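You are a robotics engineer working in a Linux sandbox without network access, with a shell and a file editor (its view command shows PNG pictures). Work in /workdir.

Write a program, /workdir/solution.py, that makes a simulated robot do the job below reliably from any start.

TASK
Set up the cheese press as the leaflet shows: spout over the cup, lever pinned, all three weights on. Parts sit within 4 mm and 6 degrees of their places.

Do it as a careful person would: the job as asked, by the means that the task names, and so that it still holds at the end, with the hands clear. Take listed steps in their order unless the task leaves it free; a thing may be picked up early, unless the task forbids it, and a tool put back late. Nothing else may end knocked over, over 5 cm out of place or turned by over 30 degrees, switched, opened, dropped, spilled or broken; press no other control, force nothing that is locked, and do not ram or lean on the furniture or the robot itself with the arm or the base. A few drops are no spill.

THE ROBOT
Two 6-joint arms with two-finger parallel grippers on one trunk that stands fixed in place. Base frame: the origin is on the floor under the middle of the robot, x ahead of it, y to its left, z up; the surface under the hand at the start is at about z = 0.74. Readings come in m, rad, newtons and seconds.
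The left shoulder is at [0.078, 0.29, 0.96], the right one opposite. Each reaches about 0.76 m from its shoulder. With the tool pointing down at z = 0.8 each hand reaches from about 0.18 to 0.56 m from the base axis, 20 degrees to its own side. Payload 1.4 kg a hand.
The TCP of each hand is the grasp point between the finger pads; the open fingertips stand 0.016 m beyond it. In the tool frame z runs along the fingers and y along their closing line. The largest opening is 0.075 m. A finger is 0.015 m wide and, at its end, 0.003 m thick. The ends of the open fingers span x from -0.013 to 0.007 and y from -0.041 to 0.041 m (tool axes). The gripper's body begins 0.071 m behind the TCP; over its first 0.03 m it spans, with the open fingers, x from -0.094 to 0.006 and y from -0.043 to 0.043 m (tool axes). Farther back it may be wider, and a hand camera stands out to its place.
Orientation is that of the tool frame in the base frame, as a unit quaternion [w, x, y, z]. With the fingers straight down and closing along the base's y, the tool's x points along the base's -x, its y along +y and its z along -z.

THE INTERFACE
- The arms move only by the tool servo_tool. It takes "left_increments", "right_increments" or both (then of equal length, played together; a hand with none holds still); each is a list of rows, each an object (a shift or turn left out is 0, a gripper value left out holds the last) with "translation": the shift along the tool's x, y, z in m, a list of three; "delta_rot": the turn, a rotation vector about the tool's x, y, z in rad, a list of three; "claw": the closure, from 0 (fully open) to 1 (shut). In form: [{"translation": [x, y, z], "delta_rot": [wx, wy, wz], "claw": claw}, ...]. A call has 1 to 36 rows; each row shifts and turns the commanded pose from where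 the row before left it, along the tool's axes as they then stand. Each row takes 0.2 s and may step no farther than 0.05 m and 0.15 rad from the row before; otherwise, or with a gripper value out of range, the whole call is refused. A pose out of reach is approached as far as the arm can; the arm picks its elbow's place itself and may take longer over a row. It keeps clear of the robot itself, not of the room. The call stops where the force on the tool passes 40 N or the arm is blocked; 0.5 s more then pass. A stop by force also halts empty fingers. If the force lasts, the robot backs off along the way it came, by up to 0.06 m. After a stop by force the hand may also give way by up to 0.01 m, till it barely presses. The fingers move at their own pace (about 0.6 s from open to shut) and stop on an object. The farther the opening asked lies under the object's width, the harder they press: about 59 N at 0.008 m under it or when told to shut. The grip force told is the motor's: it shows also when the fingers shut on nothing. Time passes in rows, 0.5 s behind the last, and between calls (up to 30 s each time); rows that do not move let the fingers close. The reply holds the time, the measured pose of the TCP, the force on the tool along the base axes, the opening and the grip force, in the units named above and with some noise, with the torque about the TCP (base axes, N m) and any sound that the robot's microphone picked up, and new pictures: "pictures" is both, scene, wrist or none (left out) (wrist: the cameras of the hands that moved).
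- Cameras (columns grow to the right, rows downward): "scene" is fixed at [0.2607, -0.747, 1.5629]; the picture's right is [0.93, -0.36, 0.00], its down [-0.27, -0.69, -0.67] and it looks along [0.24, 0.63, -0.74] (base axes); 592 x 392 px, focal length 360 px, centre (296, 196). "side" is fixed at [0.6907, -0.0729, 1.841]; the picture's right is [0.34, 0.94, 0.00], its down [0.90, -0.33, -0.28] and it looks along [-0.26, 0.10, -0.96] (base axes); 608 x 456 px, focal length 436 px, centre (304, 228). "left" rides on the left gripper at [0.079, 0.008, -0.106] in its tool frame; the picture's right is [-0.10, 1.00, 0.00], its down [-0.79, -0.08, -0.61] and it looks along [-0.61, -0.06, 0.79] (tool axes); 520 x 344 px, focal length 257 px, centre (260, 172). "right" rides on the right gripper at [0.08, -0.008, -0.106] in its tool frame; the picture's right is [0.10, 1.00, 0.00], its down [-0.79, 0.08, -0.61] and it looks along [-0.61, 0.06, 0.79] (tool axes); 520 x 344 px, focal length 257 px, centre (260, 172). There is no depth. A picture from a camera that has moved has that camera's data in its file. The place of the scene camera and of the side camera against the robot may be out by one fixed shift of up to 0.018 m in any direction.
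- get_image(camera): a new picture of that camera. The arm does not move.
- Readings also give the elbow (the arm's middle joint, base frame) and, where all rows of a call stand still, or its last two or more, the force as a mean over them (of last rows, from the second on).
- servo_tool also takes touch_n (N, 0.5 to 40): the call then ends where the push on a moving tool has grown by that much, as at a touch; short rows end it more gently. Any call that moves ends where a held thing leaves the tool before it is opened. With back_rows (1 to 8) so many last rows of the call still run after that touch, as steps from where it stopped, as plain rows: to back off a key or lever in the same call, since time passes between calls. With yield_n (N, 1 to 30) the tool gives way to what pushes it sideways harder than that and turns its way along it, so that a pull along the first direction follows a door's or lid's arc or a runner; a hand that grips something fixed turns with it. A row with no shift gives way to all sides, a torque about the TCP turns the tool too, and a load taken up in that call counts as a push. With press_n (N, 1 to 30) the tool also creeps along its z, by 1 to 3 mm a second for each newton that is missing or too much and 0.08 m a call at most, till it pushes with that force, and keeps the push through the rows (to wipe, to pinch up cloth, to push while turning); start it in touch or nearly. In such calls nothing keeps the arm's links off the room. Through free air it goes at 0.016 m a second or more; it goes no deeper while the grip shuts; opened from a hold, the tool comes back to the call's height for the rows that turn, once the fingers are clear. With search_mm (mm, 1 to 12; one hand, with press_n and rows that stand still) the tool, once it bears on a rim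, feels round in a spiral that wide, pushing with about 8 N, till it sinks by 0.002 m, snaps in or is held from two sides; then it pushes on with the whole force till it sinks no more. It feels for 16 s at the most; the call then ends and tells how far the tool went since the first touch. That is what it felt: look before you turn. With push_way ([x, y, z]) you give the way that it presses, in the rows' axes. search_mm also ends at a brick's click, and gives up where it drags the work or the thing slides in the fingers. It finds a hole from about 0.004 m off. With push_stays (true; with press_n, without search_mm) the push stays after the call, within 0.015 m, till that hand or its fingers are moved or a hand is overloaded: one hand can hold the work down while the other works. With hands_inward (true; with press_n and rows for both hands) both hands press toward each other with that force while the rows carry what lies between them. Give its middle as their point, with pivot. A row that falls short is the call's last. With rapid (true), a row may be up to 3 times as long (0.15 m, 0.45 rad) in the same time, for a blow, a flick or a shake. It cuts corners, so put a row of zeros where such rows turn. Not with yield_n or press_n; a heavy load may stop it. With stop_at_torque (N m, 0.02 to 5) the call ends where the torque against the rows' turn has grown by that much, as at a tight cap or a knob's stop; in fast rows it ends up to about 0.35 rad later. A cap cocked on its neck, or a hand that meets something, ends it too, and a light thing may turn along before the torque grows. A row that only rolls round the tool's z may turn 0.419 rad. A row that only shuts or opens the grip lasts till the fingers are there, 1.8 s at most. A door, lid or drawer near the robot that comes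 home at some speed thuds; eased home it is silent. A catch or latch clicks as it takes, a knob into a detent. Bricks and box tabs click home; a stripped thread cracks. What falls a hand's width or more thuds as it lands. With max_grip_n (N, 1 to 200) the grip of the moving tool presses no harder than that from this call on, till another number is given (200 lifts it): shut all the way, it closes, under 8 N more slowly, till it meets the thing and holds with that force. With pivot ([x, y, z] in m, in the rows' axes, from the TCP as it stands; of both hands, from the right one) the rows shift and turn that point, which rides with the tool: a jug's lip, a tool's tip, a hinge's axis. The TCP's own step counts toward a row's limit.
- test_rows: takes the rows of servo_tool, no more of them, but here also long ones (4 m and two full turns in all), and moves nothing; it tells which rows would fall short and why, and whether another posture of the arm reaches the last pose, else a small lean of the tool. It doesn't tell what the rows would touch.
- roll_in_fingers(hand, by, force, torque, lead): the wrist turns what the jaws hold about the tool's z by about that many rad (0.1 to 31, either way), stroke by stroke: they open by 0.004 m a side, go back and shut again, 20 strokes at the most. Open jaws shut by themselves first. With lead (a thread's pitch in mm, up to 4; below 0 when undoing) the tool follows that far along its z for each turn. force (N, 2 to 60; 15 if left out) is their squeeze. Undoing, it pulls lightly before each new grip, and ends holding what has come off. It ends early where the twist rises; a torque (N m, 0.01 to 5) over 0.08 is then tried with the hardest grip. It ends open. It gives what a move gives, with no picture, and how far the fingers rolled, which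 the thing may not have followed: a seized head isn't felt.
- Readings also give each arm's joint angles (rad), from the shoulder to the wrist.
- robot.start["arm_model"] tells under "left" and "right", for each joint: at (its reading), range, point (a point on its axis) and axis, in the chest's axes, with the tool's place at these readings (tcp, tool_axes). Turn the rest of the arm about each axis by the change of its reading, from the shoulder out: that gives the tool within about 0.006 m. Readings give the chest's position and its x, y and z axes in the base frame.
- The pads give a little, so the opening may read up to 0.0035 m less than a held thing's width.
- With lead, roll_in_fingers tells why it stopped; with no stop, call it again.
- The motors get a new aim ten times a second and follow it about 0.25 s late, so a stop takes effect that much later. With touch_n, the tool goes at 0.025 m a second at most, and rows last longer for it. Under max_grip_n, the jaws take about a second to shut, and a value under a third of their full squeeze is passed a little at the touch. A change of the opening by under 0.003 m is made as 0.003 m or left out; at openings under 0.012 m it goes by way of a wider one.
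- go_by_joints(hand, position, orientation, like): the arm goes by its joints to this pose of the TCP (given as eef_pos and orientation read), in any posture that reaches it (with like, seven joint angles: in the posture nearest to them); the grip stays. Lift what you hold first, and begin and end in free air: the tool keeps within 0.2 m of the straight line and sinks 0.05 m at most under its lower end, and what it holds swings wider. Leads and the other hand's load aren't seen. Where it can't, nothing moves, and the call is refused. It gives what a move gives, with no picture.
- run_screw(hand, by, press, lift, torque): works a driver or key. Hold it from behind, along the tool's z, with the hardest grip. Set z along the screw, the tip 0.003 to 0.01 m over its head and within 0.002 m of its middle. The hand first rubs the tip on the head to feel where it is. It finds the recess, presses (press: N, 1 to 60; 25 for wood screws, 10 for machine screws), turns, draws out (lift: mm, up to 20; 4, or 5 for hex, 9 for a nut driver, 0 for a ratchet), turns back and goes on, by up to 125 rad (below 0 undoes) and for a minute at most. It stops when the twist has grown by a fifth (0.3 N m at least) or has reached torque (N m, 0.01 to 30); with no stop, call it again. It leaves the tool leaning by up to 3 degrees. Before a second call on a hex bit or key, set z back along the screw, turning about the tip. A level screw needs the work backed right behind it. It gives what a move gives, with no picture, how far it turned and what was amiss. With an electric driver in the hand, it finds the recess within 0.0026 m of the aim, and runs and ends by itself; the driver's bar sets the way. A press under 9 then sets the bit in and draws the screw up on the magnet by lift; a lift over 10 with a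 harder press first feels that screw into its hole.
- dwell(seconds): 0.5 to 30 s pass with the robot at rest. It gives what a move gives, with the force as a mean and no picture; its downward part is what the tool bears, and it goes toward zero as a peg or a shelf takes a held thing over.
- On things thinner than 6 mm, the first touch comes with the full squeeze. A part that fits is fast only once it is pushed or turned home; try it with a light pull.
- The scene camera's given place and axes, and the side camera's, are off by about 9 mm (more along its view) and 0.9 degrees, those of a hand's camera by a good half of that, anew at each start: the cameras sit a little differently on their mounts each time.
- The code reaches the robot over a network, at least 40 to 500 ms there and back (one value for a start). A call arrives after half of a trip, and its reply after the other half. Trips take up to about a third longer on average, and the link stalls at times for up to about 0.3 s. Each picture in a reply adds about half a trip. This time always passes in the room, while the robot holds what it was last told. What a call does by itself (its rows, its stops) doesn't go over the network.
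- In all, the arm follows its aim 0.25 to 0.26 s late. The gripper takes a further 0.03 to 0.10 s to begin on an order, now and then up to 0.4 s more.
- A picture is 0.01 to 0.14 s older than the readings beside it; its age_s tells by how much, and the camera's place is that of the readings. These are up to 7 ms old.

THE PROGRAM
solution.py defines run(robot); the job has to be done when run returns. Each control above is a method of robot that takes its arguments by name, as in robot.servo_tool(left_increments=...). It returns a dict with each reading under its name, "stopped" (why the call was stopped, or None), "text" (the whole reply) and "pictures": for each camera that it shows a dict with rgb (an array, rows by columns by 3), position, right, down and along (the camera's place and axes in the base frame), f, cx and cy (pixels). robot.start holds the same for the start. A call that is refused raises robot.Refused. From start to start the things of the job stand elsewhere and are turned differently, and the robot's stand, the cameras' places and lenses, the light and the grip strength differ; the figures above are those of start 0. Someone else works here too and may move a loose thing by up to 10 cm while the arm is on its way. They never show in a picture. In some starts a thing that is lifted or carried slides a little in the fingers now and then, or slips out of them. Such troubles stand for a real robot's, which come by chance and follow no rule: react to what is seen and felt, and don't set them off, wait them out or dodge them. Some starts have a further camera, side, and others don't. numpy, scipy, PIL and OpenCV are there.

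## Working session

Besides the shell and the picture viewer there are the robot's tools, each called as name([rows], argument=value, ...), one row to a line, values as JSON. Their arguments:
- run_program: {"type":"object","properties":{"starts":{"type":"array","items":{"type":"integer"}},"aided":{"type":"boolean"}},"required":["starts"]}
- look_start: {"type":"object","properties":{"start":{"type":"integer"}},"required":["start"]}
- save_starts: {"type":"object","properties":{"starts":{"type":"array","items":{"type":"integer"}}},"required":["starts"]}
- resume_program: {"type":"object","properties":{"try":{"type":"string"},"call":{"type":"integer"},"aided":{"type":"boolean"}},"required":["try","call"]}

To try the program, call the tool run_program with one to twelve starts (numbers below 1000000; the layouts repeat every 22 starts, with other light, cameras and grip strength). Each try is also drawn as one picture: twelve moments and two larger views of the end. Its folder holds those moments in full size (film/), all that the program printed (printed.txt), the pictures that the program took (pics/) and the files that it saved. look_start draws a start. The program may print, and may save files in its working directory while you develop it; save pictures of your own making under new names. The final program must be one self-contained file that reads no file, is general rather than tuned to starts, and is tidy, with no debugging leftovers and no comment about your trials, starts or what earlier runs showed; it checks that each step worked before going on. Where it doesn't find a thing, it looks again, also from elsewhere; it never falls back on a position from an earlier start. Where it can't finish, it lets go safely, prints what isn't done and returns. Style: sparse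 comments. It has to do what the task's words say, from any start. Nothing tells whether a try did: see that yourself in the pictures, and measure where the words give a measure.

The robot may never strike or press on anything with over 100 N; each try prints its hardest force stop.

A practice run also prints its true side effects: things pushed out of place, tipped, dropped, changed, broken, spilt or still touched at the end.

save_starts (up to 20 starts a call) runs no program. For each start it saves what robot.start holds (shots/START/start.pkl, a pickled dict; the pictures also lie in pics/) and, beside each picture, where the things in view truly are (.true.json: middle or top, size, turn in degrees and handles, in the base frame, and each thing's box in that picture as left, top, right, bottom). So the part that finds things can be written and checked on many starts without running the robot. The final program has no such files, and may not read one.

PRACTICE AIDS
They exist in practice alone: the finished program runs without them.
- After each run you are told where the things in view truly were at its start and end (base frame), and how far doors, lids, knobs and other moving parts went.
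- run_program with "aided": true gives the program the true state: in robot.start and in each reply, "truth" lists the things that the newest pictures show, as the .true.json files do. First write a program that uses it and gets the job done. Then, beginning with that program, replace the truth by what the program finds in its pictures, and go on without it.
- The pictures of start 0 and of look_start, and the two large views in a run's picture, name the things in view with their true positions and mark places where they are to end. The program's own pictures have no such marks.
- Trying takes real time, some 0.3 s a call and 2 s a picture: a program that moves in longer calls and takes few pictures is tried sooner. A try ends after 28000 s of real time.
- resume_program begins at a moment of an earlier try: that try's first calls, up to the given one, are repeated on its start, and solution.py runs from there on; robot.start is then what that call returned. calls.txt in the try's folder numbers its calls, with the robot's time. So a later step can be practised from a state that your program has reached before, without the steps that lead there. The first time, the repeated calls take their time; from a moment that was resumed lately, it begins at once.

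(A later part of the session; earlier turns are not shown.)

```bash
cd /workdir; cat src/f_search.py src/g_room.py
```

```text
# ----------------------------------------------------------- finding things

LIKENESS = np.array([
    # green pale red brass black white blue dark hidden
    [1, 0, 0, 0, 0, 0, 0, 0, 0],
    [-2.5, 1, -0.1, 0.3, -0.4, 0.2, -0.4, 0.2, 0],
    [-2.5, 0, 1, 0, -0.3, -0.4, -0.4, 0.8, 0],
    [-1.2, 0.1, 0, 1.3, -0.3, -0.2, -0.4, 0.2, 0],
    [-2.5, -0.3, -0.4, -0.4, 1, 0, 0, -0.1, 0],
    [-2.5, 0.5, -0.4, -0.2, 0.1, 1, -0.4, -0.2, 0],
    [-2.0, 0.6, -0.4, -0.4, 0.3, 0.7, 1.8, -0.1, 0],
    [-2.5, -0.1, 0.7, -0.1, 0.2, -0.4, -0.4, 1, 0],
    [1, 1, 1, 1, 1, 1, 1, 1, 0],
    [-0.8, 0.2, -0.4, -0.2, 0.5, 1.4, -0.4, -0.2, 0]], np.float32)
LOOKALIKES = {'lever': [shift(z=10) @ rot(2, a) @ rot(0, b) @ shift(z=-10) for a, b in grid((0, math.pi), (0, HALF))],
              'post': [shift(z=z) @ rot(0, a) @ rot(2, b) for z, a in ((0, 0), (182, math.pi)) for b in (0, HALF)],
              'plunger': [EYE, rot(2, HALF)], 'rack': [EYE, rot(2, math.pi)]}


class Top:
    """The outline of as much of the table as has been seen."""

    def __init__(self, views, earlier=None):
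        P = [earlier.corners] if earlier else [[(0.35, 0), (0.4, 0), (0.35, 0.05)]]
        for view in views:
            ground = view.ground(4 * np.argwhere(view.green()[::4, ::4]))
            P.append(ground[norm(ground - view.pose[:2, 3], axis=1) < 0.9])
        P = np.concatenate(P)
        outline = cv2.convexHull(P[P[:, 0] > 0.12].astype(np.float32))
        hull = ConvexHull(cv2.approxPolyDP(outline, 0.003, True)[:, 0])
        self.corners, self.sides = hull.points[hull.vertices], hull.equations

    def beyond(self, P):
        return (P[..., :2] @ self.sides[:, :2].T + self.sides[:, 2]).max(-1)


@functools.lru_cache(None)
def resting_poses(shape):
    """The ways in which a shape can lie on a flat top."""
    points = shape.edges[:, 0]
    hull, poses = ConvexHull(points), []
    for corners, (*normal, offset) in zip(points[hull.simplices], hull.equations):
        shares = np.linalg.lstsq((corners - shape.centre).T, normal, rcond=None)[0]
        if shares.min() > -1e-6 and all(T[2, :3] @ normal > -0.99 for T in poses):
            poses.append(pose(-offset * UP, Rotation.align_vectors([-UP], [normal])[0].as_matrix()))
    return np.array(poses)


class Clues:
    """The colours in some pictures that neither the robot nor the known things account for."""

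    def __init__(self, views, thing):
        self.views, self.shape, self.random = views, thing.shape, thing.world.random
        self.tints, self.rays, self.top = sorted(set(thing.shape.tints)), [], Top(views, thing.world.top)
        self.leaflet = thing.world.things['leaflet']
        main = np.bincount(thing.shape.tints).argmax()
        self.maps = [self.paint(view, thing, main) for view in views]
        self.rays = np.concatenate(self.rays)

    def paint(self, view, thing, main):
        labels = view.labels()[::2, ::2].copy()
        pixels = np.argwhere(np.isin(labels, (PALE, RED, DARK, BLACK)))
        labels[tuple(pixels[self.top.beyond(view.ground(2 * pixels)) > -0.004].T)] = HIDDEN
        for shape, T, _ in view.screens(thing):
            for solid in shape.solids:
                C = apply(inv(view.pose) @ T, solid.rows[:, 0])
                uv = view.pixels(C[C[:, 2] > 0.02]) / 2
                if len(uv) > 2:
                    cover = cv2.fillConvexPoly(np.zeros_like(labels), cv2.convexHull(uv.round().astype(np.int32)), 1)
                    alike = (LIKENESS[solid.tint] > 0.1) | (shape in (FINGER, SHELF))
                    labels[(cv2.dilate(cover, None) > 0) & alike[labels]] = HIDDEN
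        C = apply(inv(view.pose), view.beads)
        for (u, v), r in zip(view.pixels(C[C[:, 2] > 0.05]) / 2, (view.f * RADII / C[:, 2])[C[:, 2] > 0.05]):
            cv2.circle(labels, (int(u), int(v)), int(0.6 * r), HIDDEN, -1)
        D = view.rays(2 * np.argwhere(LIKENESS[main][labels] > 0.75))
        self.rays.append(np.stack(np.broadcast_arrays(view.pose[:3, 3], D), 1)[D[:, 2] < -0.1])
        maps = cv2.GaussianBlur(LIKENESS[[GREEN, HIDDEN] + self.tints].T[labels], (0, 0), 0.7)
        return np.pad(maps, ((1, 1), (1, 1), (0, 0)))

    def merit(self, T, n=40, m=40, skin=None):
        """How well the colours fit each of the poses, at n points inside and m around."""
        P = apply(T, np.r_[self.shape.skin[:n] if skin is None else skin, self.shape.halo[:m]]).astype(np.float32)
        layer = 2 + np.searchsorted(self.tints, self.shape.tints[:n])
        total, seen, free = 0, 1.0, P[:, n:, 2] < TABLE
        for view, maps in zip(self.views, self.maps):
            C = apply(inv(view.pose).astype(np.float32), P)
            u, v = np.moveaxis(np.clip(view.pixels(C) / 2 + 1.5, 0, view.size // 2 + 1).astype(int), -1, 0)
            total = total + maps[v[:, :n], u[:, :n], layer].mean(1)
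            seen = seen + maps[v[:, :n], u[:, :n], 1].mean(1)
            free = np.maximum(free, maps[v[:, n:], u[:, n:], 0])
        sunk = (P[:, :n, 2] < TABLE - 2 * MM).mean(1) + 0.3 * (self.top.beyond(P[:, :8]) > 0.02).mean(1)
        return total / seen * (1 + 1 / len(self.views)) + 0.6 * free.mean(1) - 3 * sunk

    def varied(self, T, merit, toll):
        """Orders poses by merit, less a toll for each better one at the same place."""
        cell = np.round(apply(T, self.shape.middle[None])[:, 0, :2] / 0.05) @ [100, 1]
        order = np.lexsort((-merit, cell))
        rank = np.arange(len(T)) - np.searchsorted(cell[order], cell[order])
        return order[np.argsort(toll * rank - merit[order])]

    def guesses(self, attitudes, free, near):
        """Poses with the given attitudes, or with any, that fit the colours."""
        n, random = 50000, self.random
        if not len(self.rays):
            return []
        T = rot(2, random.uniform(0, 2 * math.pi, n)) @ attitudes[random.integers(len(attitudes), size=n)]
        if free:
            T = nudge(np.c_[np.zeros((n, 3)), random.normal(0, 1, (n, 3)) * 0.7 * random.random((n, 1)) ** 2]) @ T
            T[:, 2, 3] += 0.06 * random.random(n) ** 1.5 - apply(T, self.shape.skin[:20])[..., 2].min(1)
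        T[:, 2, 3] += TABLE
        point = apply(T, self.shape.skin[random.integers(len(self.shape.skin), size=n), None])[:, 0]
        eye, D = np.moveaxis(self.rays[random.integers(len(self.rays), size=n)], 1, 0)
        T[:, :3, 3] += eye + D * ((point[:, 2] - eye[:, 2]) / D[:, 2])[:, None] - point
        middle = apply(T, self.shape.middle[None])[:, 0]
        possible = (self.top.beyond(middle) < 0) & (near is None or norm(middle - near, axis=1) < 0.25)
        if self.leaflet.known:
            x, y, _ = apply(inv(self.leaflet.pose), middle).T
            possible &= (y < 0) | (np.abs(x) > 0.21)
        T = T[possible]
        T = T[self.varied(T, random.random(len(T)), 0.005)[:16000 if self.shape.radius > 0.06 or free else 4000]]
        if not len(T):
            return []
        T = T[self.varied(T, self.merit(T, 7, 1), 0.01)[:1500]]
        merit = self.merit(T, 25, 15)
        axes = np.array([1, 1, free] + [1.2 / self.shape.radius * a for a in (free, free, 1)])
        wide = max(10, self.shape.radius / MM / 5)
        for size in np.geomspace(wide, 1.3, 7 + 4 * free):
            keep = 60 if size > 9 else 30 if size > 4 else 12
            T = T[self.varied(T, merit, 0.06)[:keep]]
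            twists = random.standard_normal((500 // keep, len(T), 6)) * axes * size * MM
            twists[0] = 0
            about = pose(apply(T, self.shape.middle[None])[:, 0])
            T = about @ nudge(twists.reshape(-1, 6)).reshape(-1, len(T), 4, 4) @ inv(about) @ T
            merit = self.merit(T.reshape(-1, 4, 4)).reshape(T.shape[:2])
            T, merit = T[merit.argmax(0), np.arange(T.shape[1])], merit.max(0)
        if self.shape is SHAPES['pan']:
            turned = T[:, None] @ rot(2, np.arange(0, 360, 6) * DEG)
            spout = grid((-6, 0, 6), (-70, -80, -88, -96), (7,)) * MM
            T = turned[np.arange(len(T)), self.merit(turned.reshape(-1, 4, 4), 12, 1, spout).reshape(len(T), -1).argmax(1)]
            merit = self.merit(T)
        best = []
        for i in np.argsort(-merit):
            marks = apply(T[i], self.shape.skin[:30])
            if all(np.abs(self.shape.distance(apply(inv(B), marks))).max() > 6 * MM for B in best):
                best.append(T[i])
        return best[:3]


def fit(views, thing, T, cov, most=200):
    """Lays a thing's edges onto those in several pictures; gives the pose and the share of edges found."""
    for doubt in (cov, cov / 4):
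        sights = [v.sight(thing.shape, T, v.screens(thing), most) for v in views]
        sights = [s for s in sorted(sights, key=lambda s: -s.weight.sum())[:4] if s.weight.sum() > 25]
        if not sights:
            return T, 0.0
        views, doubt = [s.eye for s in sights], about_middle(thing.shape, T, doubt)
        z = align(sights, doubt, anneal(sights, doubt, thing.world.random, 1500))[0]
        T = T @ nudge(z)
    slip = about_middle(thing.shape, T, spread(1.3, 0.4))
    shares = [align([s], slip, z, z)[3] for s in sights]
    return T, np.average(shares, weights=[s.weight.sum() ** 0.5 for s in sights])


def find(views, thing, near=None, roughly=False):
    """Looks for a thing in pictures, anywhere on the table; tells whether it was found."""
    shape, clues, found = thing.shape, Clues(views, thing), []
    lying = shape.radius < 0.15 or thing.kind == 'lever'
    rests = resting_poses(shape)
    stages = [(shift(z=-shape.low[2] / MM)[None], 0), (rests, 0), (rests, 1), (rests, 1)]
    for stage, (attitudes, free) in enumerate(stages if lying else stages[:1]):
        turn = min(10, 0.35 / shape.radius)
        cov = spread((4, 4, 4 if free else 0.7), (turn if free else 0.3,) * 2 + (turn,))
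        for T in clues.guesses(attitudes, free, near):
            T, share = fit(views, thing, T, spread(14, 4) if roughly else cov)
            found.append((share + 0.5 * clues.merit(T[None], 150, 150)[0] - 0.04 * min(stage, 2), share, T, cov))
        if found and max(f[0] for f in found) > 1.0:
            break
    merit, share, T, cov = max(found, key=lambda f: f[0], default=(0, 0, EYE, 0))
    thing.debug = [(round(float(f[0]), 2), round(float(f[1]), 2)) for f in found]
    if merit < 0.88 or share < 0.4:
        return False
    if thing.kind in LOOKALIKES:
        T = max((fit(views, thing, T @ S, cov / 9, 900) for S in LOOKALIKES[thing.kind]), key=lambda f: f[1])[0]
    if thing.kind in ('bar', 'lever', 'weight') and T[2, 2] < -0.2:
        T = T @ pose(shape.middle) @ rot(0, math.pi) @ pose(-shape.middle)
    if roughly:
        camera = views[0].arm.camera
        thing.reset(inv(camera.pose) @ T, about_middle(shape, T, spread(3, 0.7)), camera)
        thing.attach(None)
    else:
        thing.reset(T, about_middle(shape, T, spread(2, min(3, 0.12 / shape.radius))))
    thing.known, thing.fitted, thing.share = True, False, share
    lay_down(thing, 12 if roughly else 1)
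    return True


def lay_down(thing, leeway=1):
    """Takes in that a thing rests on the table, where it nearly seems to."""
    T, centre = thing.pose, thing.shape.centre
    rests = resting_poses(thing.shape)
    rest = rests[np.argmax(rests[:, 2, :3] @ T[2, :3])]
    at = apply(T, centre)
    sink = at[2] - TABLE - apply(rest, centre)[2]
    lean = np.cross(T[:3, :3] @ rest[2, :3], UP)
    if abs(sink) < 3 * MM * leeway and norm(lean) < min(0.06, 3 * MM / thing.shape.radius) * leeway:
        T = pose(at - sink * UP) @ nudge(np.r_[0, 0, 0, lean]) @ pose(-at) @ T
        A = adjoint(inv(thing.pose) @ pose(at))
        thing.world.assume(thing, None, T, A @ spread((500, 500, 0.3), (0.1, 0.1, 90)) @ A.T)


# -------------------------------------------------- keeping clear of things

FAR, WALL, CRUISE = 0.035, 0.65, TABLE + 0.215
PACE = np.array([1.3, 1.2, 1.0, 0.7, 0.7, 0.5])


def gaps_to(shape, T, P, radii):
    """The least room between a shape at the pose T and each row of spheres."""
    off = P - apply(T, shape.middle)
    gaps = np.sqrt(np.einsum('...i,...i', off, off)) - shape.radius - radii
    near = gaps < FAR
    if near.any():
        Q, radii = apply(inv(T), P[near]), np.broadcast_to(radii, near.shape)[near]
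        boxed = np.maximum.reduce(list((np.abs(Q - shape.middle) + shape.low - shape.middle).T))
        closer = boxed - radii < FAR
        boxed[closer] = shape.distance(Q[closer])
        gaps[near] = boxed - radii
    return gaps.min(-1)


def gaps_between(P, radii, others, other_radii):
    """The least room between each row of spheres and one set of other spheres."""
    gaps = np.full(P.shape[:-1], FAR)
    radii = np.broadcast_to(radii, gaps.shape)
    low, high = others.min(0) - 0.13, others.max(0) + 0.13
    near = np.flatnonzero(((P > low) & (P < high)).all(-1))
    for part in np.array_split(near, 1 + len(near) // 10000):
        apart = cdist(P.reshape(-1, 3)[part], others) - other_radii
        gaps.flat[part] = apart.min(1) - radii.flat[part]
    return gaps.min(-1)


class Room:
    """What one arm has to keep clear of; alone, it counts on the other arm being parked."""

    def __init__(self, arm, without=(), alone=False):
        world, other, self.arm = arm.world, arm.world.other(arm), arm
        skipped = [*without, arm.held, other.held if alone else None]
        self.shapes = [(t.shape, t.pose) for t in world.known() if t not in skipped] + [(SHELF, EYE)]
        self.beads = body_beads(other.frames(other.home) if alone else other.links, other.width)

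    def gaps(self, P, radii):
        above = (P[..., 2] - radii).min(-1) - TABLE
        gaps = [np.minimum(3 * above + MM, above + 8 * MM), WALL - (np.abs(P[..., 1]) + radii).max(-1)]
        gaps += [gaps_to(shape, T, P, radii) for shape, T in self.shapes]
        return np.minimum.reduce(gaps + [gaps_between(P, radii, self.beads, RADII) - 6 * MM])

    def clearance(self, Q, width=None, loaded=False):
        """The least room at each posture; none where the posture can't be had."""
        gaps, valid = np.full(Q.shape[:-1], -1.0), slack(Q) > 0
        width = np.broadcast_to(self.arm.width if width is None else width, valid.shape).ravel()
        held, index = self.arm.held, np.flatnonzero(valid)
        for part in np.array_split(index, 1 + len(index) // 600) if len(index) else ():
            frames = self.arm.frames(Q.reshape(-1, 6)[part])
            P = body_beads(frames, width[part])
            room = [self.gaps(P, RADII)]
            if loaded and held:
                T = frames[6] @ held.local
                room += [self.gaps(apply(T, held.shape.probes), MM),
                         gaps_to(held.shape, EYE, apply(inv(T), P[:, :LINKS]), RADII[:LINKS])]
            gaps.flat[part] = np.minimum.reduce(room)
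        return gaps


def lowest(arm, Q):
    """The height of the lowest point of the hand and of what it holds."""
    T = arm.frames(Q)[6]
    z = (hand_beads(T, arm.width)[..., 2] - HAND[:, 3]).min(-1)
    return np.minimum(z, apply(T @ arm.held.local, arm.held.shape.probes)[..., 2].min(-1)) if arm.held else z


def route(arm, goal, width, margin=0.016):
    """Postures to pass on a free way to the goal, above the things on the table; None if there is no way."""
    room, random, ends = Room(arm), arm.world.random, np.array([arm.q, goal])
    tools, given = arm.frames(ends)[6], room.clearance(ends, width, True)

    def free(Q):
        away = norm((Q[:, None] - ends) * PACE, axis=2)
        need = np.minimum((given - 1.5 * MM + 0.06 * away).min(1), margin)
        return room.clearance(Q, width, True) > need

    def clear(a, b):
        return free(np.linspace(a, b, 3 + int(norm((b - a) * PACE) / 0.03))).all()

    def rise(q, tool):
        stairs = [q]
        while lowest(arm, stairs[-1]) < CRUISE and len(stairs) < 9:
            tool = shift(z=40) @ tool
            higher = arm.solve(tool)
            if slack(higher) < 0.08:
                higher = stairs[-1] - [0, 0.08, 0, 0, 0, 0]
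                tool = arm.frames(higher)[6]
            if not clear(stairs[-1], higher):
                break
            stairs.append(higher)
        return stairs

    if norm(tools[0, :3, 3] - tools[1, :3, 3]) < 0.08 and turn_of(inv(tools[0]) @ tools[1]) < 0.7 and clear(*ends):
        return [goal]
    up, down = rise(arm.q, tools[0]), rise(goal, tools[1])
    if clear(up[-1], down[-1]):
        return up[1:] + down[::-1]
    stairs = np.array(up + down[::-1])
    blend = random.uniform(-0.2, 1.2, (900, 1))
    nodes = up[-1] + blend * (down[-1] - up[-1]) + random.normal(0, 0.55, (900, 6)) * random.random((900, 1)) ** 0.7
    nodes = nodes[slack(nodes) > 0.1][:400]
    nodes = np.r_[stairs, nodes[free(nodes)][:220]]
    low = np.clip((CRUISE - lowest(arm, nodes)) / 0.06, 0, 3)
    cost, checked = (cdist(nodes * PACE, nodes * PACE) + 0.15) * (1 + low + low[:, None]), set()
    for _ in range(400):
        before = dijkstra(cost, indices=0, return_predecessors=True)[1]
        way = [len(stairs) - 1]
        while way[-1] > 0:
            way.append(before[way[-1]])
        if way[-1] < 0:
            break
        for a, b in zip(way, way[1:]):
            if (a, b) not in checked and not clear(nodes[a], nodes[b]):
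                cost[a, b] = cost[b, a] = np.inf
                break
            checked.add((a, b))
        else:
            return list(nodes[way[-2::-1]])
    return route(arm, goal, width, margin / 2) if margin > 0.01 else None
```

```bash
cd /workdir; cat src/h_plan.py src/i_pilot.py
```

```text
# ------------------------------------------------------------ planning grips

X, Y, Z = np.eye(3)
STANDOFF = 0.055
DEEP, MIDDLE, TIP = (-2, 0, 0), (-1, 0, 6), (1.5, 0, 9.5)

# point between the pads, closing line, width, spots on the pad that may meet the point, cost
PINCHES = {
    'cup': [((0, 0, 23), X, 52.7, [DEEP, MIDDLE], 0)],
    'pan': [((*(59.15 * way[:2]), 12.5), way, 3.5, [(-4, 0, 8), TIP], 0) for way in rot(2, np.arange(24) * 15 * DEG)[:, :3, 0]],
    'mold': [((42.8, 0, z), X, 5, [(-4, 0, 8), TIP], cost) for z, cost in ((47, 0), (50, 0.2))],
    'follower': [((0, 0, 23), X, 31.8, [MIDDLE, TIP], 0)],
    'post': [((0, 0, z), way, width, [DEEP], cost) for z, cost in ((55, 0.2), (78, 0), (100, 0.1))
             for way, width in ((X, 34), (Y, 46))] + [
        ((0, 0, z), way, width, [DEEP], cost) for z, cost in ((134, 0.6), (165, 1.5)) for way, width in ((X, 22), (Y, 34))],
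    'bar': [((x, 0, 11), Y, 52, [MIDDLE, TIP], x / 90) for x in (0, 25, 55)]
    + [((45, y, 9), Z, 18, [MIDDLE], 0) for y in (-13, 13)] + [((110, 0, 11), X, 16.2, [TIP], 2)],
    'plunger': [((0, 0, z), way, width, [DEEP], cost) for z, cost in ((56, 0), (62, 0.1), (68, 0.4))
                for way, width in ((X, 22), (Y, 34))]
    + [((0, 0, 25), way, 20, [DEEP, MIDDLE], 1) for way in (X, Y)],
    'lever': [((x, 0, z), Y, 14, spots, abs(x) / 90 + cost) for x in (-90, -45, 0, 45, 90)
              for z, spots, cost in ((11, [MIDDLE, TIP], 0), (15, [TIP], 0.8))]
    + [((x, 0, 10), Z, 20, [MIDDLE, TIP], abs(x) / 200) for x in (-101, -11, 85)],
    'pin': [((0, -25, 0), X, 20, [MIDDLE, TIP], 0), ((0, -25, 0), Z, 18, [MIDDLE, TIP], 0),
            ((0, -25, 1.5), X, 20, [TIP], 0.2), ((0, 8, 0), X, 7.6, [TIP], 2.5)],
    'spindle': [((0, 0, z), X, 8.6, [DEEP, MIDDLE, TIP], cost) for z, cost in ((38, 0.1), (50, 0), (68, 0.5))],
    'weight': [((0, 0, z), X, 52, [MIDDLE, TIP], cost) for z, cost in ((8, 0), (10.5, 0.2))]
    + [((17, 0, 7.5), Z, 15, [MIDDLE], 1)],
}
Grips = namedtuple('Grips', 'poses widths costs')
SKEWABLE = {'post': 2, 'plunger': 2, 'lever': 0}  # the axis about which closing fingers may turn it square
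Berth = namedtuple('Berth', 'cost grip width opening way held')
Move = namedtuple('Move', 'cost arm first kind at berth second', defaults=(None,))


def some(rows, index):
    return type(rows)(*(column[index] for column in rows))


@functools.lru_cache(None)
def grips_for(thing):
    """Poses of the tool, in a thing's frame, in which the fingers fit round it."""
    rows = []
    for point, way, width, spots, cost in PINCHES[thing.kind]:
        across = unit(np.cross(way, Z)) if abs(way[2]) < 0.5 else X
        at = pose(np.array(point) * MM, np.c_[across, way, np.cross(across, way)])
        for (rank, spot), flip, angle in itertools.product(enumerate(spots), (0, math.pi), np.arange(24) * 15 * DEG):
            rows.append((at @ rot(1, angle) @ rot(2, flip) @ inv(shift(*spot)), width * MM, cost + 0.15 * rank))
    grips = Grips(*map(np.array, zip(*rows)))
    shut, parted = (gaps_to(thing.shape, EYE, hand_beads(grips.poses, grips.widths + more), HAND[:, 3])
                    for more in (0, 14 * MM))
    grips = some(grips._replace(costs=grips.costs + np.maximum(-shut / MM - 0.5, 0) * 0.3), (shut > -2.5 * MM) & (parted > MM))
    twins = cdist((thing.turns[len(thing.turns) // 2] @ grips.poses).reshape(-1, 16), grips.poses.reshape(-1, 16))
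    return some(grips, ~np.tril(twins < 1e-6, -1).any(1))


def strain(Q):
    room = slack(Q)
    return np.where(room > 0.05, 2 * np.maximum(1 - room / 0.35, 0) ** 2 + 0.03 * ((Q[..., 4] - HALF) ** 2 + Q[..., 5] ** 2), np.inf)


def crowding(gaps, least=2.5 * MM):
    cost = 2 * np.maximum(1 - gaps / (13 * MM), 0) ** 2 + 2 * np.maximum(least - gaps, 0) / MM
    return np.where(gaps > least - 3 * MM, cost, np.inf)


def berths(arm, thing, T, grips, carry, askew=False):
    """For each grip, the best way to take or leave a thing at the pose T, from which it moves by carry."""
    room, count = Room(arm, [thing], alone=True), len(grips.costs)
    angles = np.array((0, -14, 14, -27, 27) if askew and thing.kind in SKEWABLE else (0,)) * DEG
    centre = pose(thing.shape.middle)
    skews = centre @ rot(SKEWABLE.get(thing.kind, 2), np.repeat(angles, len(thing.turns))) @ inv(centre)
    held = np.tile(thing.turns, (len(angles), 1, 1))[:, None] @ grips.poses
    G, extra = skews[:, None] @ held, 9 * np.repeat(angles, len(thing.turns)) ** 2 + 0.5 * (turn_of(skews) > 0.1)
    Q = arm.solve(pose(np.outer((0, 0.3, 0.65, 1), carry))[:, None, None] @ T @ G)
    cost = strain(Q).max(0) + extra[:, None]
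    ok = np.isfinite(cost)
    cost[ok] += crowding(room.clearance(Q[0][ok], np.broadcast_to(grips.widths, ok.shape)[ok] + 12 * MM))
    turn = np.argsort(cost, axis=0)[:3 if count > 5 else 8]
    turn, index = (a[np.isfinite(cost[turn, np.arange(count)])] for a in np.broadcast_arrays(turn, np.arange(count)))
    best = Berth(np.full(count, np.inf), grips.poses.copy(), grips.widths, np.zeros(count), np.zeros((count, 3)),
                 grips.poses.copy())
    if not len(index):
        return best
    G, held, Q, widths = G[turn, index], held[turn, index], Q[:, turn, index], grips.widths[index]
    cost = strain(Q).max(0) + extra[turn] + 0.5 * crowding(room.clearance(Q, widths).min(0))
    for way, more in itertools.product((-G[:, :3, 2], np.tile(T[2, :3], (len(G), 1))), (32 * MM, 15 * MM)):
        path, opening = pose(np.multiply.outer((0, 0.22, 0.5, 1), way) * STANDOFF) @ G, np.minimum(widths + more, WIDEST)
        own = gaps_to(thing.shape, EYE, hand_beads(path, opening), HAND[:, 3]).min(0)
        Q = arm.solve(T @ path)
        Q[:, (own < -2 * MM) | np.isinf(cost)] = np.nan
        total = (cost + 0.4 * crowding(own, MM) + crowding(room.clearance(Q, opening).min(0))
                 + 0.5 * strain(Q).max(0) + 0.2 * (more < 0.02))
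        for i in np.flatnonzero(np.isfinite(total)):
            if total[i] < best.cost[index[i]]:
                for column, values in zip(best, (total, G, widths, opening, way, held)):
                    column[index[i]] = values[i]
    return best


def cheapest(grips, costs, most):
    """The best grips, each with its whole cost, and their numbers."""
    index = np.argsort(grips.costs + costs)[:most]
    index = index[np.isfinite(costs[index])]
    return some(grips._replace(costs=grips.costs + costs), index), index


def relays(thing, givers, takers):
    """Ways to put a thing down on the table, so that it can be taken again in a better grip."""
    rests, world = resting_poses(thing.shape), thing.world
    rest = rests[np.argmax(np.abs(rests[:, 2, 2]) < 0.9 if thing.kind == 'spindle' else rests[:, 2, 2])]
    turns = thing.turns
    x, y, yaw = grid(np.arange(0.26, 0.56, 0.04), np.arange(-0.44, 0.45, 0.04),
                     np.arange(0, 360, 20 if len(turns) < 24 or thing.kind == 'spindle' else 360) * DEG).T
    spots = pose(np.c_[x, y, 0 * x + TABLE]) @ rot(2, yaw) @ rest
    spots[:, :2, 3] -= apply(spots, thing.shape.centre[None])[:, 0, :2] - np.c_[x, y]
    P = apply(spots, thing.shape.skin[:40])
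    gaps = np.minimum.reduce([gaps_to(t.shape, t.pose, P, 0) for t in world.known() if t is not thing])
    index = np.flatnonzero((gaps > 0.02) & (world.top.beyond(P).max(1) < -0.02))
    index = world.random.permutation(index)[:500]
    spots, total, sides = spots[index], 0.5 * np.maximum(1 - gaps[index] / FAR, 0), []
    for options in (givers, takers):
        sides.append([])
        for arm, grips in options.items():
            above = (hand_beads(rest @ turns[:, None] @ grips.poses, grips.widths)[..., 2] - HAND[:, 3]).min(-1) > 0
            index = np.flatnonzero(above.any(0))[:10]
            if len(index):
                turn, k = np.nonzero(above[:, index])
                cost = strain(arm.solve(spots[:, None] @ turns[turn] @ grips.poses[index[k]])) + grips.costs[index[k]]
                sides[-1].append((arm, index, cost.min(1)))
        total = total + np.min([cost for _, _, cost in sides[-1]] + [np.full(len(spots), np.inf)], axis=0)
    for _ in range(7):
        if not np.isfinite(total).any():
            return
        i, found = total.argmin(), []
        total += 1.0 * (norm(spots[:, :3, 3] - spots[i, :3, 3], axis=1) < 0.07)
        for options, side in zip((givers, takers), sides):
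            arm, index, _ = min(side, key=lambda option: option[2][i])
            grips = some(options[arm], index)
            fits = berths(arm, thing, spots[i], grips, 0.04 * UP)
            k = np.argmin(grips.costs + fits.cost)
            found.append((grips.costs[k] + fits.cost[k], arm, index[k], some(fits, k)))
        yield Move(found[0][0] + found[1][0], found[0][1], found[0][2], 'relay', spots[i], found[0][3])


def handovers(thing, giver, gives, takes):
    """Ways to pass a thing to the other hand; the berths are those of the giver and of the taker."""
    world, turns = thing.world, thing.turns[::1 + len(thing.turns) // 12]
    taker, random, few = world.other(giver), world.random, np.r_[0:2 * len(FINGER_BEADS):2, -len(HAND_BEADS):0]
    G = (turns[:, None] @ takes.poses).reshape(-1, 4, 4)
    widths, costs = np.tile(takes.widths, len(turns)), np.tile(takes.costs, len(turns))
    opening, steps = np.minimum(widths + 30 * MM, WIDEST), pose(np.outer((0, -0.5, -1), Z) * STANDOFF)[:, None]
    given = np.minimum(gives.widths + 24 * MM, WIDEST)
    path = hand_beads(G @ steps, opening)
    costs = costs + crowding(gaps_to(thing.shape, EYE, path, HAND[:, 3]).min(0), MM) / 3
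    pairs = np.array([crowding(gaps_between(path[:, :, few], HAND[few, 3], hand_beads(T @ steps[:, 0], width)[:, few].reshape(-1, 3),
                                            np.tile(HAND[few, 3], 3)).min(0) / 2.4) + cost + costs
                      for T, width, cost in zip(gives.poses, given, gives.costs)])
    i, j = np.unravel_index(np.argsort(pairs, axis=None)[:60], pairs.shape)
    n = 2500
    tools = pose(random.uniform((0.3, -0.15, 0.9), (0.55, 0.15, 1.12), (n, 3))) @ heading(
        *random.uniform((-40, 10, -115), (90, 105, 115), (n, 3)).T * np.c_[[taker.side, 1, 1]])
    tools = tools[slack(taker.solve(tools)) > 0.25][:900]
    at = tools[:, None] @ inv(G[j])
    total = pairs[i, j] + strain(taker.solve(tools))[:, None] + strain(giver.solve(at @ gives.poses[i]))
    total += (1 - at[..., 2, 2]) * (3 if thing.kind == 'mold' else 0.15)
    rooms = [Room(arm, [thing], alone=True) for arm in (giver, taker)]
    for a, b in zip(*np.unravel_index(np.argsort(total + 0.3 * random.random(total.shape), axis=None)[:60], total.shape)):
        T, first, second = at[a, b], gives.poses[i[b]], G[j[b]]
        Q = [arm.solve(T @ grip @ steps[:, 0]) for arm, grip in ((giver, first), (taker, second))]
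        if np.isinf(total[a, b] + strain(np.array(Q)).max()):
            continue
        P = body_beads(giver.frames(Q[0]), given[i[b]]), body_beads(taker.frames(Q[1]), opening[j[b]])
        gaps = [room.clearance(q, WIDEST).min() for room, q in zip(rooms, Q)]
        gaps += [rooms[0].gaps(apply(T, thing.shape.probes), 0)]
        gaps += [gaps_to(thing.shape, T, p[:, :LINKS], RADII[:LINKS]).min() for p in P]
        gaps += [gaps_between(p[:, :LINKS], RADII[:LINKS], o[0], RADII).min() for p, o in (P, P[::-1])]
        yield Move(total[a, b] + crowding(min(gaps) / 2.7, 6 * MM), giver, i[b], 'handover', T,
                   Berth(0, first, gives.widths[i[b]], given[i[b]], -first[:3, 2], first),
                   Berth(0, second, widths[j[b]], opening[j[b]], -second[:3, 2], second))


def plan(thing, goal, carry, lift, shunned=()):
    """The best next move toward the goal; its field 'first' is the berth at which to take the thing."""
    grips, arms, holder = grips_for(thing), thing.world.arms, thing.holder
    finals = {arm: berths(arm, thing, goal, grips, carry) for arm in arms}
    if holder:
        own = Grips(inv(thing.local)[None], np.array([holder.width]), np.zeros(1))
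        firsts = {holder: Berth(np.zeros(1), own.poses, own.widths, own.widths, Z[None], own.poses)}
        straight = {holder: berths(holder, thing, goal, own, carry)}
    else:
        firsts, own, straight = {arm: berths(arm, thing, thing.pose, grips, lift, True) for arm in arms}, grips, finals
    moves, givers, numbers = [], {}, {}
    for arm, first in firsts.items():
        for T in shunned:
            first.cost[(turn_of(inv(T) @ thing.pose @ first.grip) < 0.3)] += 1.5
        cost = own.costs + first.cost + straight[arm].cost
        k = cost.argmin()
        moves.append(Move(cost[k], arm, some(first, k), 'fit', goal, some(straight[arm], k)))
        givers[arm], numbers[arm] = cheapest(own, first.cost, 24)
    if min(move.cost for move in moves) > (6 if holder else 3.5):
        takers = {arm: cheapest(grips, finals[arm].cost, 30)[0] for arm in arms}
        more = [move._replace(cost=move.cost + 2) for move in relays(thing, givers, takers)]
        for arm in givers:
            if len(givers[arm].costs) and len(takers[arm.world.other(arm)].costs):
                more += [move._replace(cost=move.cost + 3.5)
                         for move in handovers(thing, arm, givers[arm], takers[arm.world.other(arm)])]
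        moves += [move._replace(first=some(firsts[move.arm], numbers[move.arm][move.first])) for move in more]
    best = min(moves, key=lambda move: move.cost)
    if np.isinf(best.cost):
        raise Trouble('no way to grip it')
    return best


# ------------------------------------------------------- moving and looking

MOST_LEAD = np.r_[[0.013] * 3, [0.05] * 3]


def apart(A, B):
    """Shift and turn from A to B, along the room's axes."""
    return np.r_[B[:3, 3] - A[:3, 3], twist_of(B @ inv(A))[3:]]


def led(T, lead):
    return pose(T[..., :3, 3] + lead[..., :3], nudge(lead)[..., :3, :3] @ T[..., :3, :3])


def viewpoints(arm, points, near, far, n=5000):
    """Postures in which the camera has one of the points in the free part of its picture."""
    random = arm.world.random
    H = heading(*random.uniform((-120, 0, -110), (120, 105, 110), (n, 3)).T)
    spots = unit(np.c_[random.uniform((-0.5, -0.45), (0.5, -0.12), (n, 2)), np.ones(n)]) * random.uniform(near, far, (n, 1))
    spots = (H[:, :3, :3] @ apply(arm.camera.local, spots)[..., None])[..., 0]
    Q = arm.solve(pose(random.choice(points, n) - spots) @ H)
    return Q[(slack(Q) > 0.2) & (np.abs(Q[:, 4] - HALF) < 1.0)]


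class Pilot:
    def __init__(self, robot):
        self.robot, self.world = robot, World(robot.start)
        self.views = []

    def servo(self, arm, poses, opening=None, **options):
        """Plays commanded poses and comes to rest."""
        poses = np.concatenate([[arm.command], poses])
        rows = [{'translation': t[:3].tolist(), 'delta_rot': t[3:].tolist()}
                for t in twist_of(inv(poses[:-1]) @ poses[1:])] + [{}]
        if opening is not None:
            rows[0]['claw'] = float(np.clip(1 - opening / WIDEST, 0, 1))
        for part in np.array_split(np.arange(len(rows)), 1 + (len(rows) - 1) // 36):
            reply = self.robot.servo_tool(**{arm.name + '_increments': [rows[i] for i in part]}, **options)
            arm.read(reply, joints_for(arm.side, poses[part]))
            arm.command = poses[min(part[-1] + 1, len(poses) - 1)]
            if reply['stopped'] or any('reach' in key for key in reply):
                arm.command, arm.lead = arm.reading, np.zeros(6)
                raise Trouble(reply['stopped'] or 'out of reach')

    def grip(self, arm, opening, **options):
        self.servo(arm, [arm.command], opening, **options)

    def travel(self, arm, goal, opening=None):
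        """Goes by a free way to a posture."""
        stops = route(arm, goal, arm.width if opening is None else opening) if slack(goal) > 0 else None
        if stops is None:
            raise Trouble('no free way')
        Q = np.concatenate([np.linspace(a, b, 30, endpoint=False) for a, b in zip([arm.q] + stops, stops)] + [[goal]])
        T = chain(arm.side, Q)[6]
        tips = apply(T @ arm.held.local, arm.held.shape.skin[:4]) if arm.held else T[:, None, :3, 3]
        effort = np.maximum.reduce([norm(np.diff(T[:, :3, 3], axis=0), axis=1) / 0.032,
                                    norm(np.diff(tips, axis=0), axis=2).max(1) / 0.04,
                                    turn_of(inv(T[:-1]) @ T[1:]) / 0.12, np.abs(np.diff(Q, axis=0)).max(1) / 0.12])
        done = np.r_[0, np.cumsum(effort)]
        effort = effort * (1 + np.exp(-done[:-1]) + 1.5 * np.exp(done[1:] - done[-1])) * (1.25 if arm.held else 1)
        done = np.r_[0, np.cumsum(effort + 1e-9)]
        times = np.linspace(0, done[-1], 2 + int(done[-1]))[1:]
        Q = np.stack([np.interp(times, done, column) for column in Q.T], 1)
        fading = np.outer(np.exp(-times / 4), apart(arm.reading, arm.command))
        self.servo(arm, led(chain(arm.side, Q)[6], fading), opening)
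        arm.lead = np.clip(apart(arm.reading, arm.command), -MOST_LEAD, MOST_LEAD) * 0.7

    def park(self, arm):
        if not arm.held and np.abs(arm.q - arm.home).max() > 0.1:
            self.travel(arm, arm.home, WIDEST)

    def glide(self, arm, T, learn=0.7, step=0.014):
        """Moves the tool straight toward a true pose, and learns by how much the command has to lead."""
        q = arm.solve(T)
        if slack(q) < -0.02:
            raise Trouble('out of reach')
        aim = led(chain(arm.side, q)[6], arm.lead)
        change = apart(arm.command, aim)
        self.servo(arm, between(arm.command, aim, 1 + int(max(norm(change[:3]) / step, norm(change[3:]) / 0.06))))
        arm.lead = np.clip(arm.lead + learn * (apart(arm.reading, arm.command) - arm.lead), -MOST_LEAD, MOST_LEAD)

    def bring(self, arm, T, within, marks=np.zeros((1, 3)), most=4, weights=np.ones((3, 3)) * np.eye(3)):
        """Glides until the marks, given in the tool's frame, are near enough to where the pose T has them."""
        for _ in range(most):
            miss = norm((apply(arm.tool, marks) - apply(T, marks)) @ weights, axis=1).max()
            if miss < within and turn_of(inv(T) @ arm.tool) < 1.2 * DEG:
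                return
            self.glide(arm, T)
        if norm(arm.tool[:3, 3] - T[:3, 3]) > 0.012:
            raise Trouble('the hand is held up')

    def snap(self, arm):
        view = View(self.world, arm, self.robot.get_image(camera=arm.name)['pictures'][arm.name])
        self.views = self.views[-11:] + [view]
        return view

    def follow(self, view, thing):
        """Tracks a thing in a picture, allowing for some slip if it isn't just where it was."""
        if thing.holder:
            thing.loosen(spread((0.3, 0.05, 0.3), (0.1, 0.4, 0.1)), thing.holder.tool)
            A = adjoint(inv(thing.local))
            slip = A @ spread((6, 1, 6), (3, 12, 3)) @ A.T
        else:
            slip = about_middle(thing.shape, thing.pose, spread((7, 7, 1.5), (1, 1, min(12, 0.6 / thing.shape.radius))))
        thing.share = None
        seen = track(view, thing)
        if not seen and thing.share is not None:
            seen = track(view, thing, slip) or seen
        return seen

    def look(self, arm, *wanted):
        """Takes a picture and brings the known things up to date; gives those that were seen."""
        view, seen = self.snap(arm), []
        eye = view.pose[:3, 3]
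        things = sorted(self.world.known(), key=lambda t: norm(t.middle - eye) / t.shape.radius ** 0.5)
        for thing in things:
            if thing in wanted or len(seen) < 6 and norm(thing.middle - eye) < 0.55:
                state = self.follow(view, thing)
                seen += [thing] * bool(state)
                if state is False and not thing.holder and not thing.fitted:
                    self.mislay(thing)
        view.pose = arm.camera.pose
        return seen

    def mislay(self, thing):
        thing.known = False

    def view_from(self, arm, Q, rate, keep_off=None, most=70):
        """Goes to the free posture among Q that has the best rating; tells whether there was one."""
        Q = Q[:600]
        Q = Q[Room(arm).clearance(Q, WIDEST) > 0.024]
        if keep_off is not None and len(Q):
            Q = Q[gaps_between(body_beads(arm.frames(Q), WIDEST), RADII, *keep_off) > 0.03]
        Q = Q[:most]
        rates = np.array([rate(Eye(self.world, arm, T, WIDEST), q) for T, q in zip(arm.frames(Q)[6], Q)])
        rates = rates * np.exp(-0.08 * norm((Q - arm.q) * PACE, axis=1))
        for i in np.argsort(-rates)[:3]:
            if rates[i] > 0 and route(arm, Q[i], WIDEST):
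                self.travel(arm, Q[i], WIDEST)
                return True
        return False

    def overhead(self, arm, points, near, far):
        """Viewpoints at which the hand stays above anything that may stand on the table."""
        Q = viewpoints(arm, points, near, far, 9000)
        T = arm.frames(Q)[6]
        return Q[(lowest(arm, Q) > CRUISE + 0.01) & (T[:, 0, 3] < 0.62) & (T[:, 2, 2] < -0.6)]

    def calibrate(self, arm):
        """Learns the arm's errors from the base of the press, seen in unlike postures."""
        base, used = self.world.base, []

        def rate(eye, q):
            novelty = min(norm((q - p) * (0.7, 1, 1, 1, 1.3, 1)) for p in used)
            return min(eye.sight(base.shape, base.pose, eye.screens(base), 60).weight.sum(), 700) * min(novelty, 1.3)

        for x, y, yaw, pitch in ((0.4, 0.08, 25, 16), (0.46, -0.02, 15, 25), (0.44, 0.16, 60, 22), (0.33, -0.03, 5, 12)) * 2:
            if not base.known or not used:
                self.travel(arm, joints_for(arm.side, pose((x, -arm.side * y, 1.03)) @ heading(arm.side * yaw, pitch)), WIDEST)
            elif not self.view_from(arm, self.overhead(arm, [base.middle - 0.05 * UP], 0.28, 0.42), rate):
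                continue
            view = self.snap(arm)
            if not (base.known and track(view, base) and base.share > 0.5):
                base.known = False
                if not (find([view], base, roughly=True) and track(view, base)):
                    continue
                used = used[:2]
            used.append(arm.q)
            if len(used) == 5:
                break
        if len(used) < 3:
            raise Trouble('the base of the press was not found')

    def scan(self, arm, cells, wanted):
        """Takes the picture that shows most of the places which are still wanted."""
        def shown(eye):
            index = eye.shows(cells, eye.screens())
            return index, np.minimum(0.38 / norm(cells[index] - eye.pose[:3, 3], axis=1), 1.1) ** 3

        def rate(eye, _):
            index, sharpness = shown(eye)
            return np.minimum(wanted[index], 1) @ sharpness

        points = cells[(wanted > 0.5 * wanted.max()) & (arm.side * cells[:, 1] < 0.15)]
        if not len(points) or not self.view_from(arm, self.overhead(arm, points, 0.28, 0.45), rate):
            return False
        self.look(arm)
        index, sharpness = shown(self.views[-1])
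        wanted[index] *= np.exp(-0.9 * sharpness)
        return True

    def survey(self):
        world = self.world
        cells = grid(np.arange(0.19, 0.82, 0.04), np.arange(-0.56, 0.57, 0.04), [TABLE + 0.012])
        wanted, views = np.ones(len(cells)), []
        for arm in world.arms:
            find_mount(View(world, arm, self.robot.start['pictures'][arm.name]))
        self.park(world.left)
        for arm in world.arms[::-1]:
            self.calibrate(arm)
            views.append(self.views[-1])
            for _ in range(5):
                if not world.base.known:
                    self.calibrate(arm)
                views += self.views[-1:] * self.scan(arm, cells, wanted)
            self.park(arm)
        world.top = Top(views)
        for name in SEARCH_ORDER * 2:
            if not world.things[name].known:
                find(views, world.things[name])

    def seek(self, thing, near=None):
        """Looks for a thing, first near where it was and then everywhere, until it is found."""
        world, views = self.world, self.views[-1:]
        cells = grid(np.arange(0.17, 0.86, 0.035), np.arange(-0.6, 0.61, 0.035), [TABLE + 0.012])
        cells = cells[world.top.beyond(cells) < 0]
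        wanted = 0.1 + (0 * cells[:, 0] if near is None else np.exp(-(norm(cells - near, axis=1) / 0.13) ** 2))
        for count in range(10):
            free = [arm for arm in world.arms if not arm.held]
            arm = max(free, key=lambda arm: wanted @ np.exp(-3 * arm.side * cells[:, 1]))
            self.park(world.other(arm))
            if self.scan(arm, cells, wanted):
                views = views[-5:] + self.views[-1:]
                for other in world.things.values():
                    if not other.known and (other is thing or count == 1):
                        find(views, other, near if count < 3 and other is thing else None)
            if thing.known:
                return
        raise Trouble('not found')


SEARCH_ORDER = ['leaflet', 'bar', 'mold', 'pan', 'follower', 'lever', 'rack', 'post', 'cup', 'weight 1', 'weight 2',
                'weight 3', 'plunger', 'pin', 'spindle']
```

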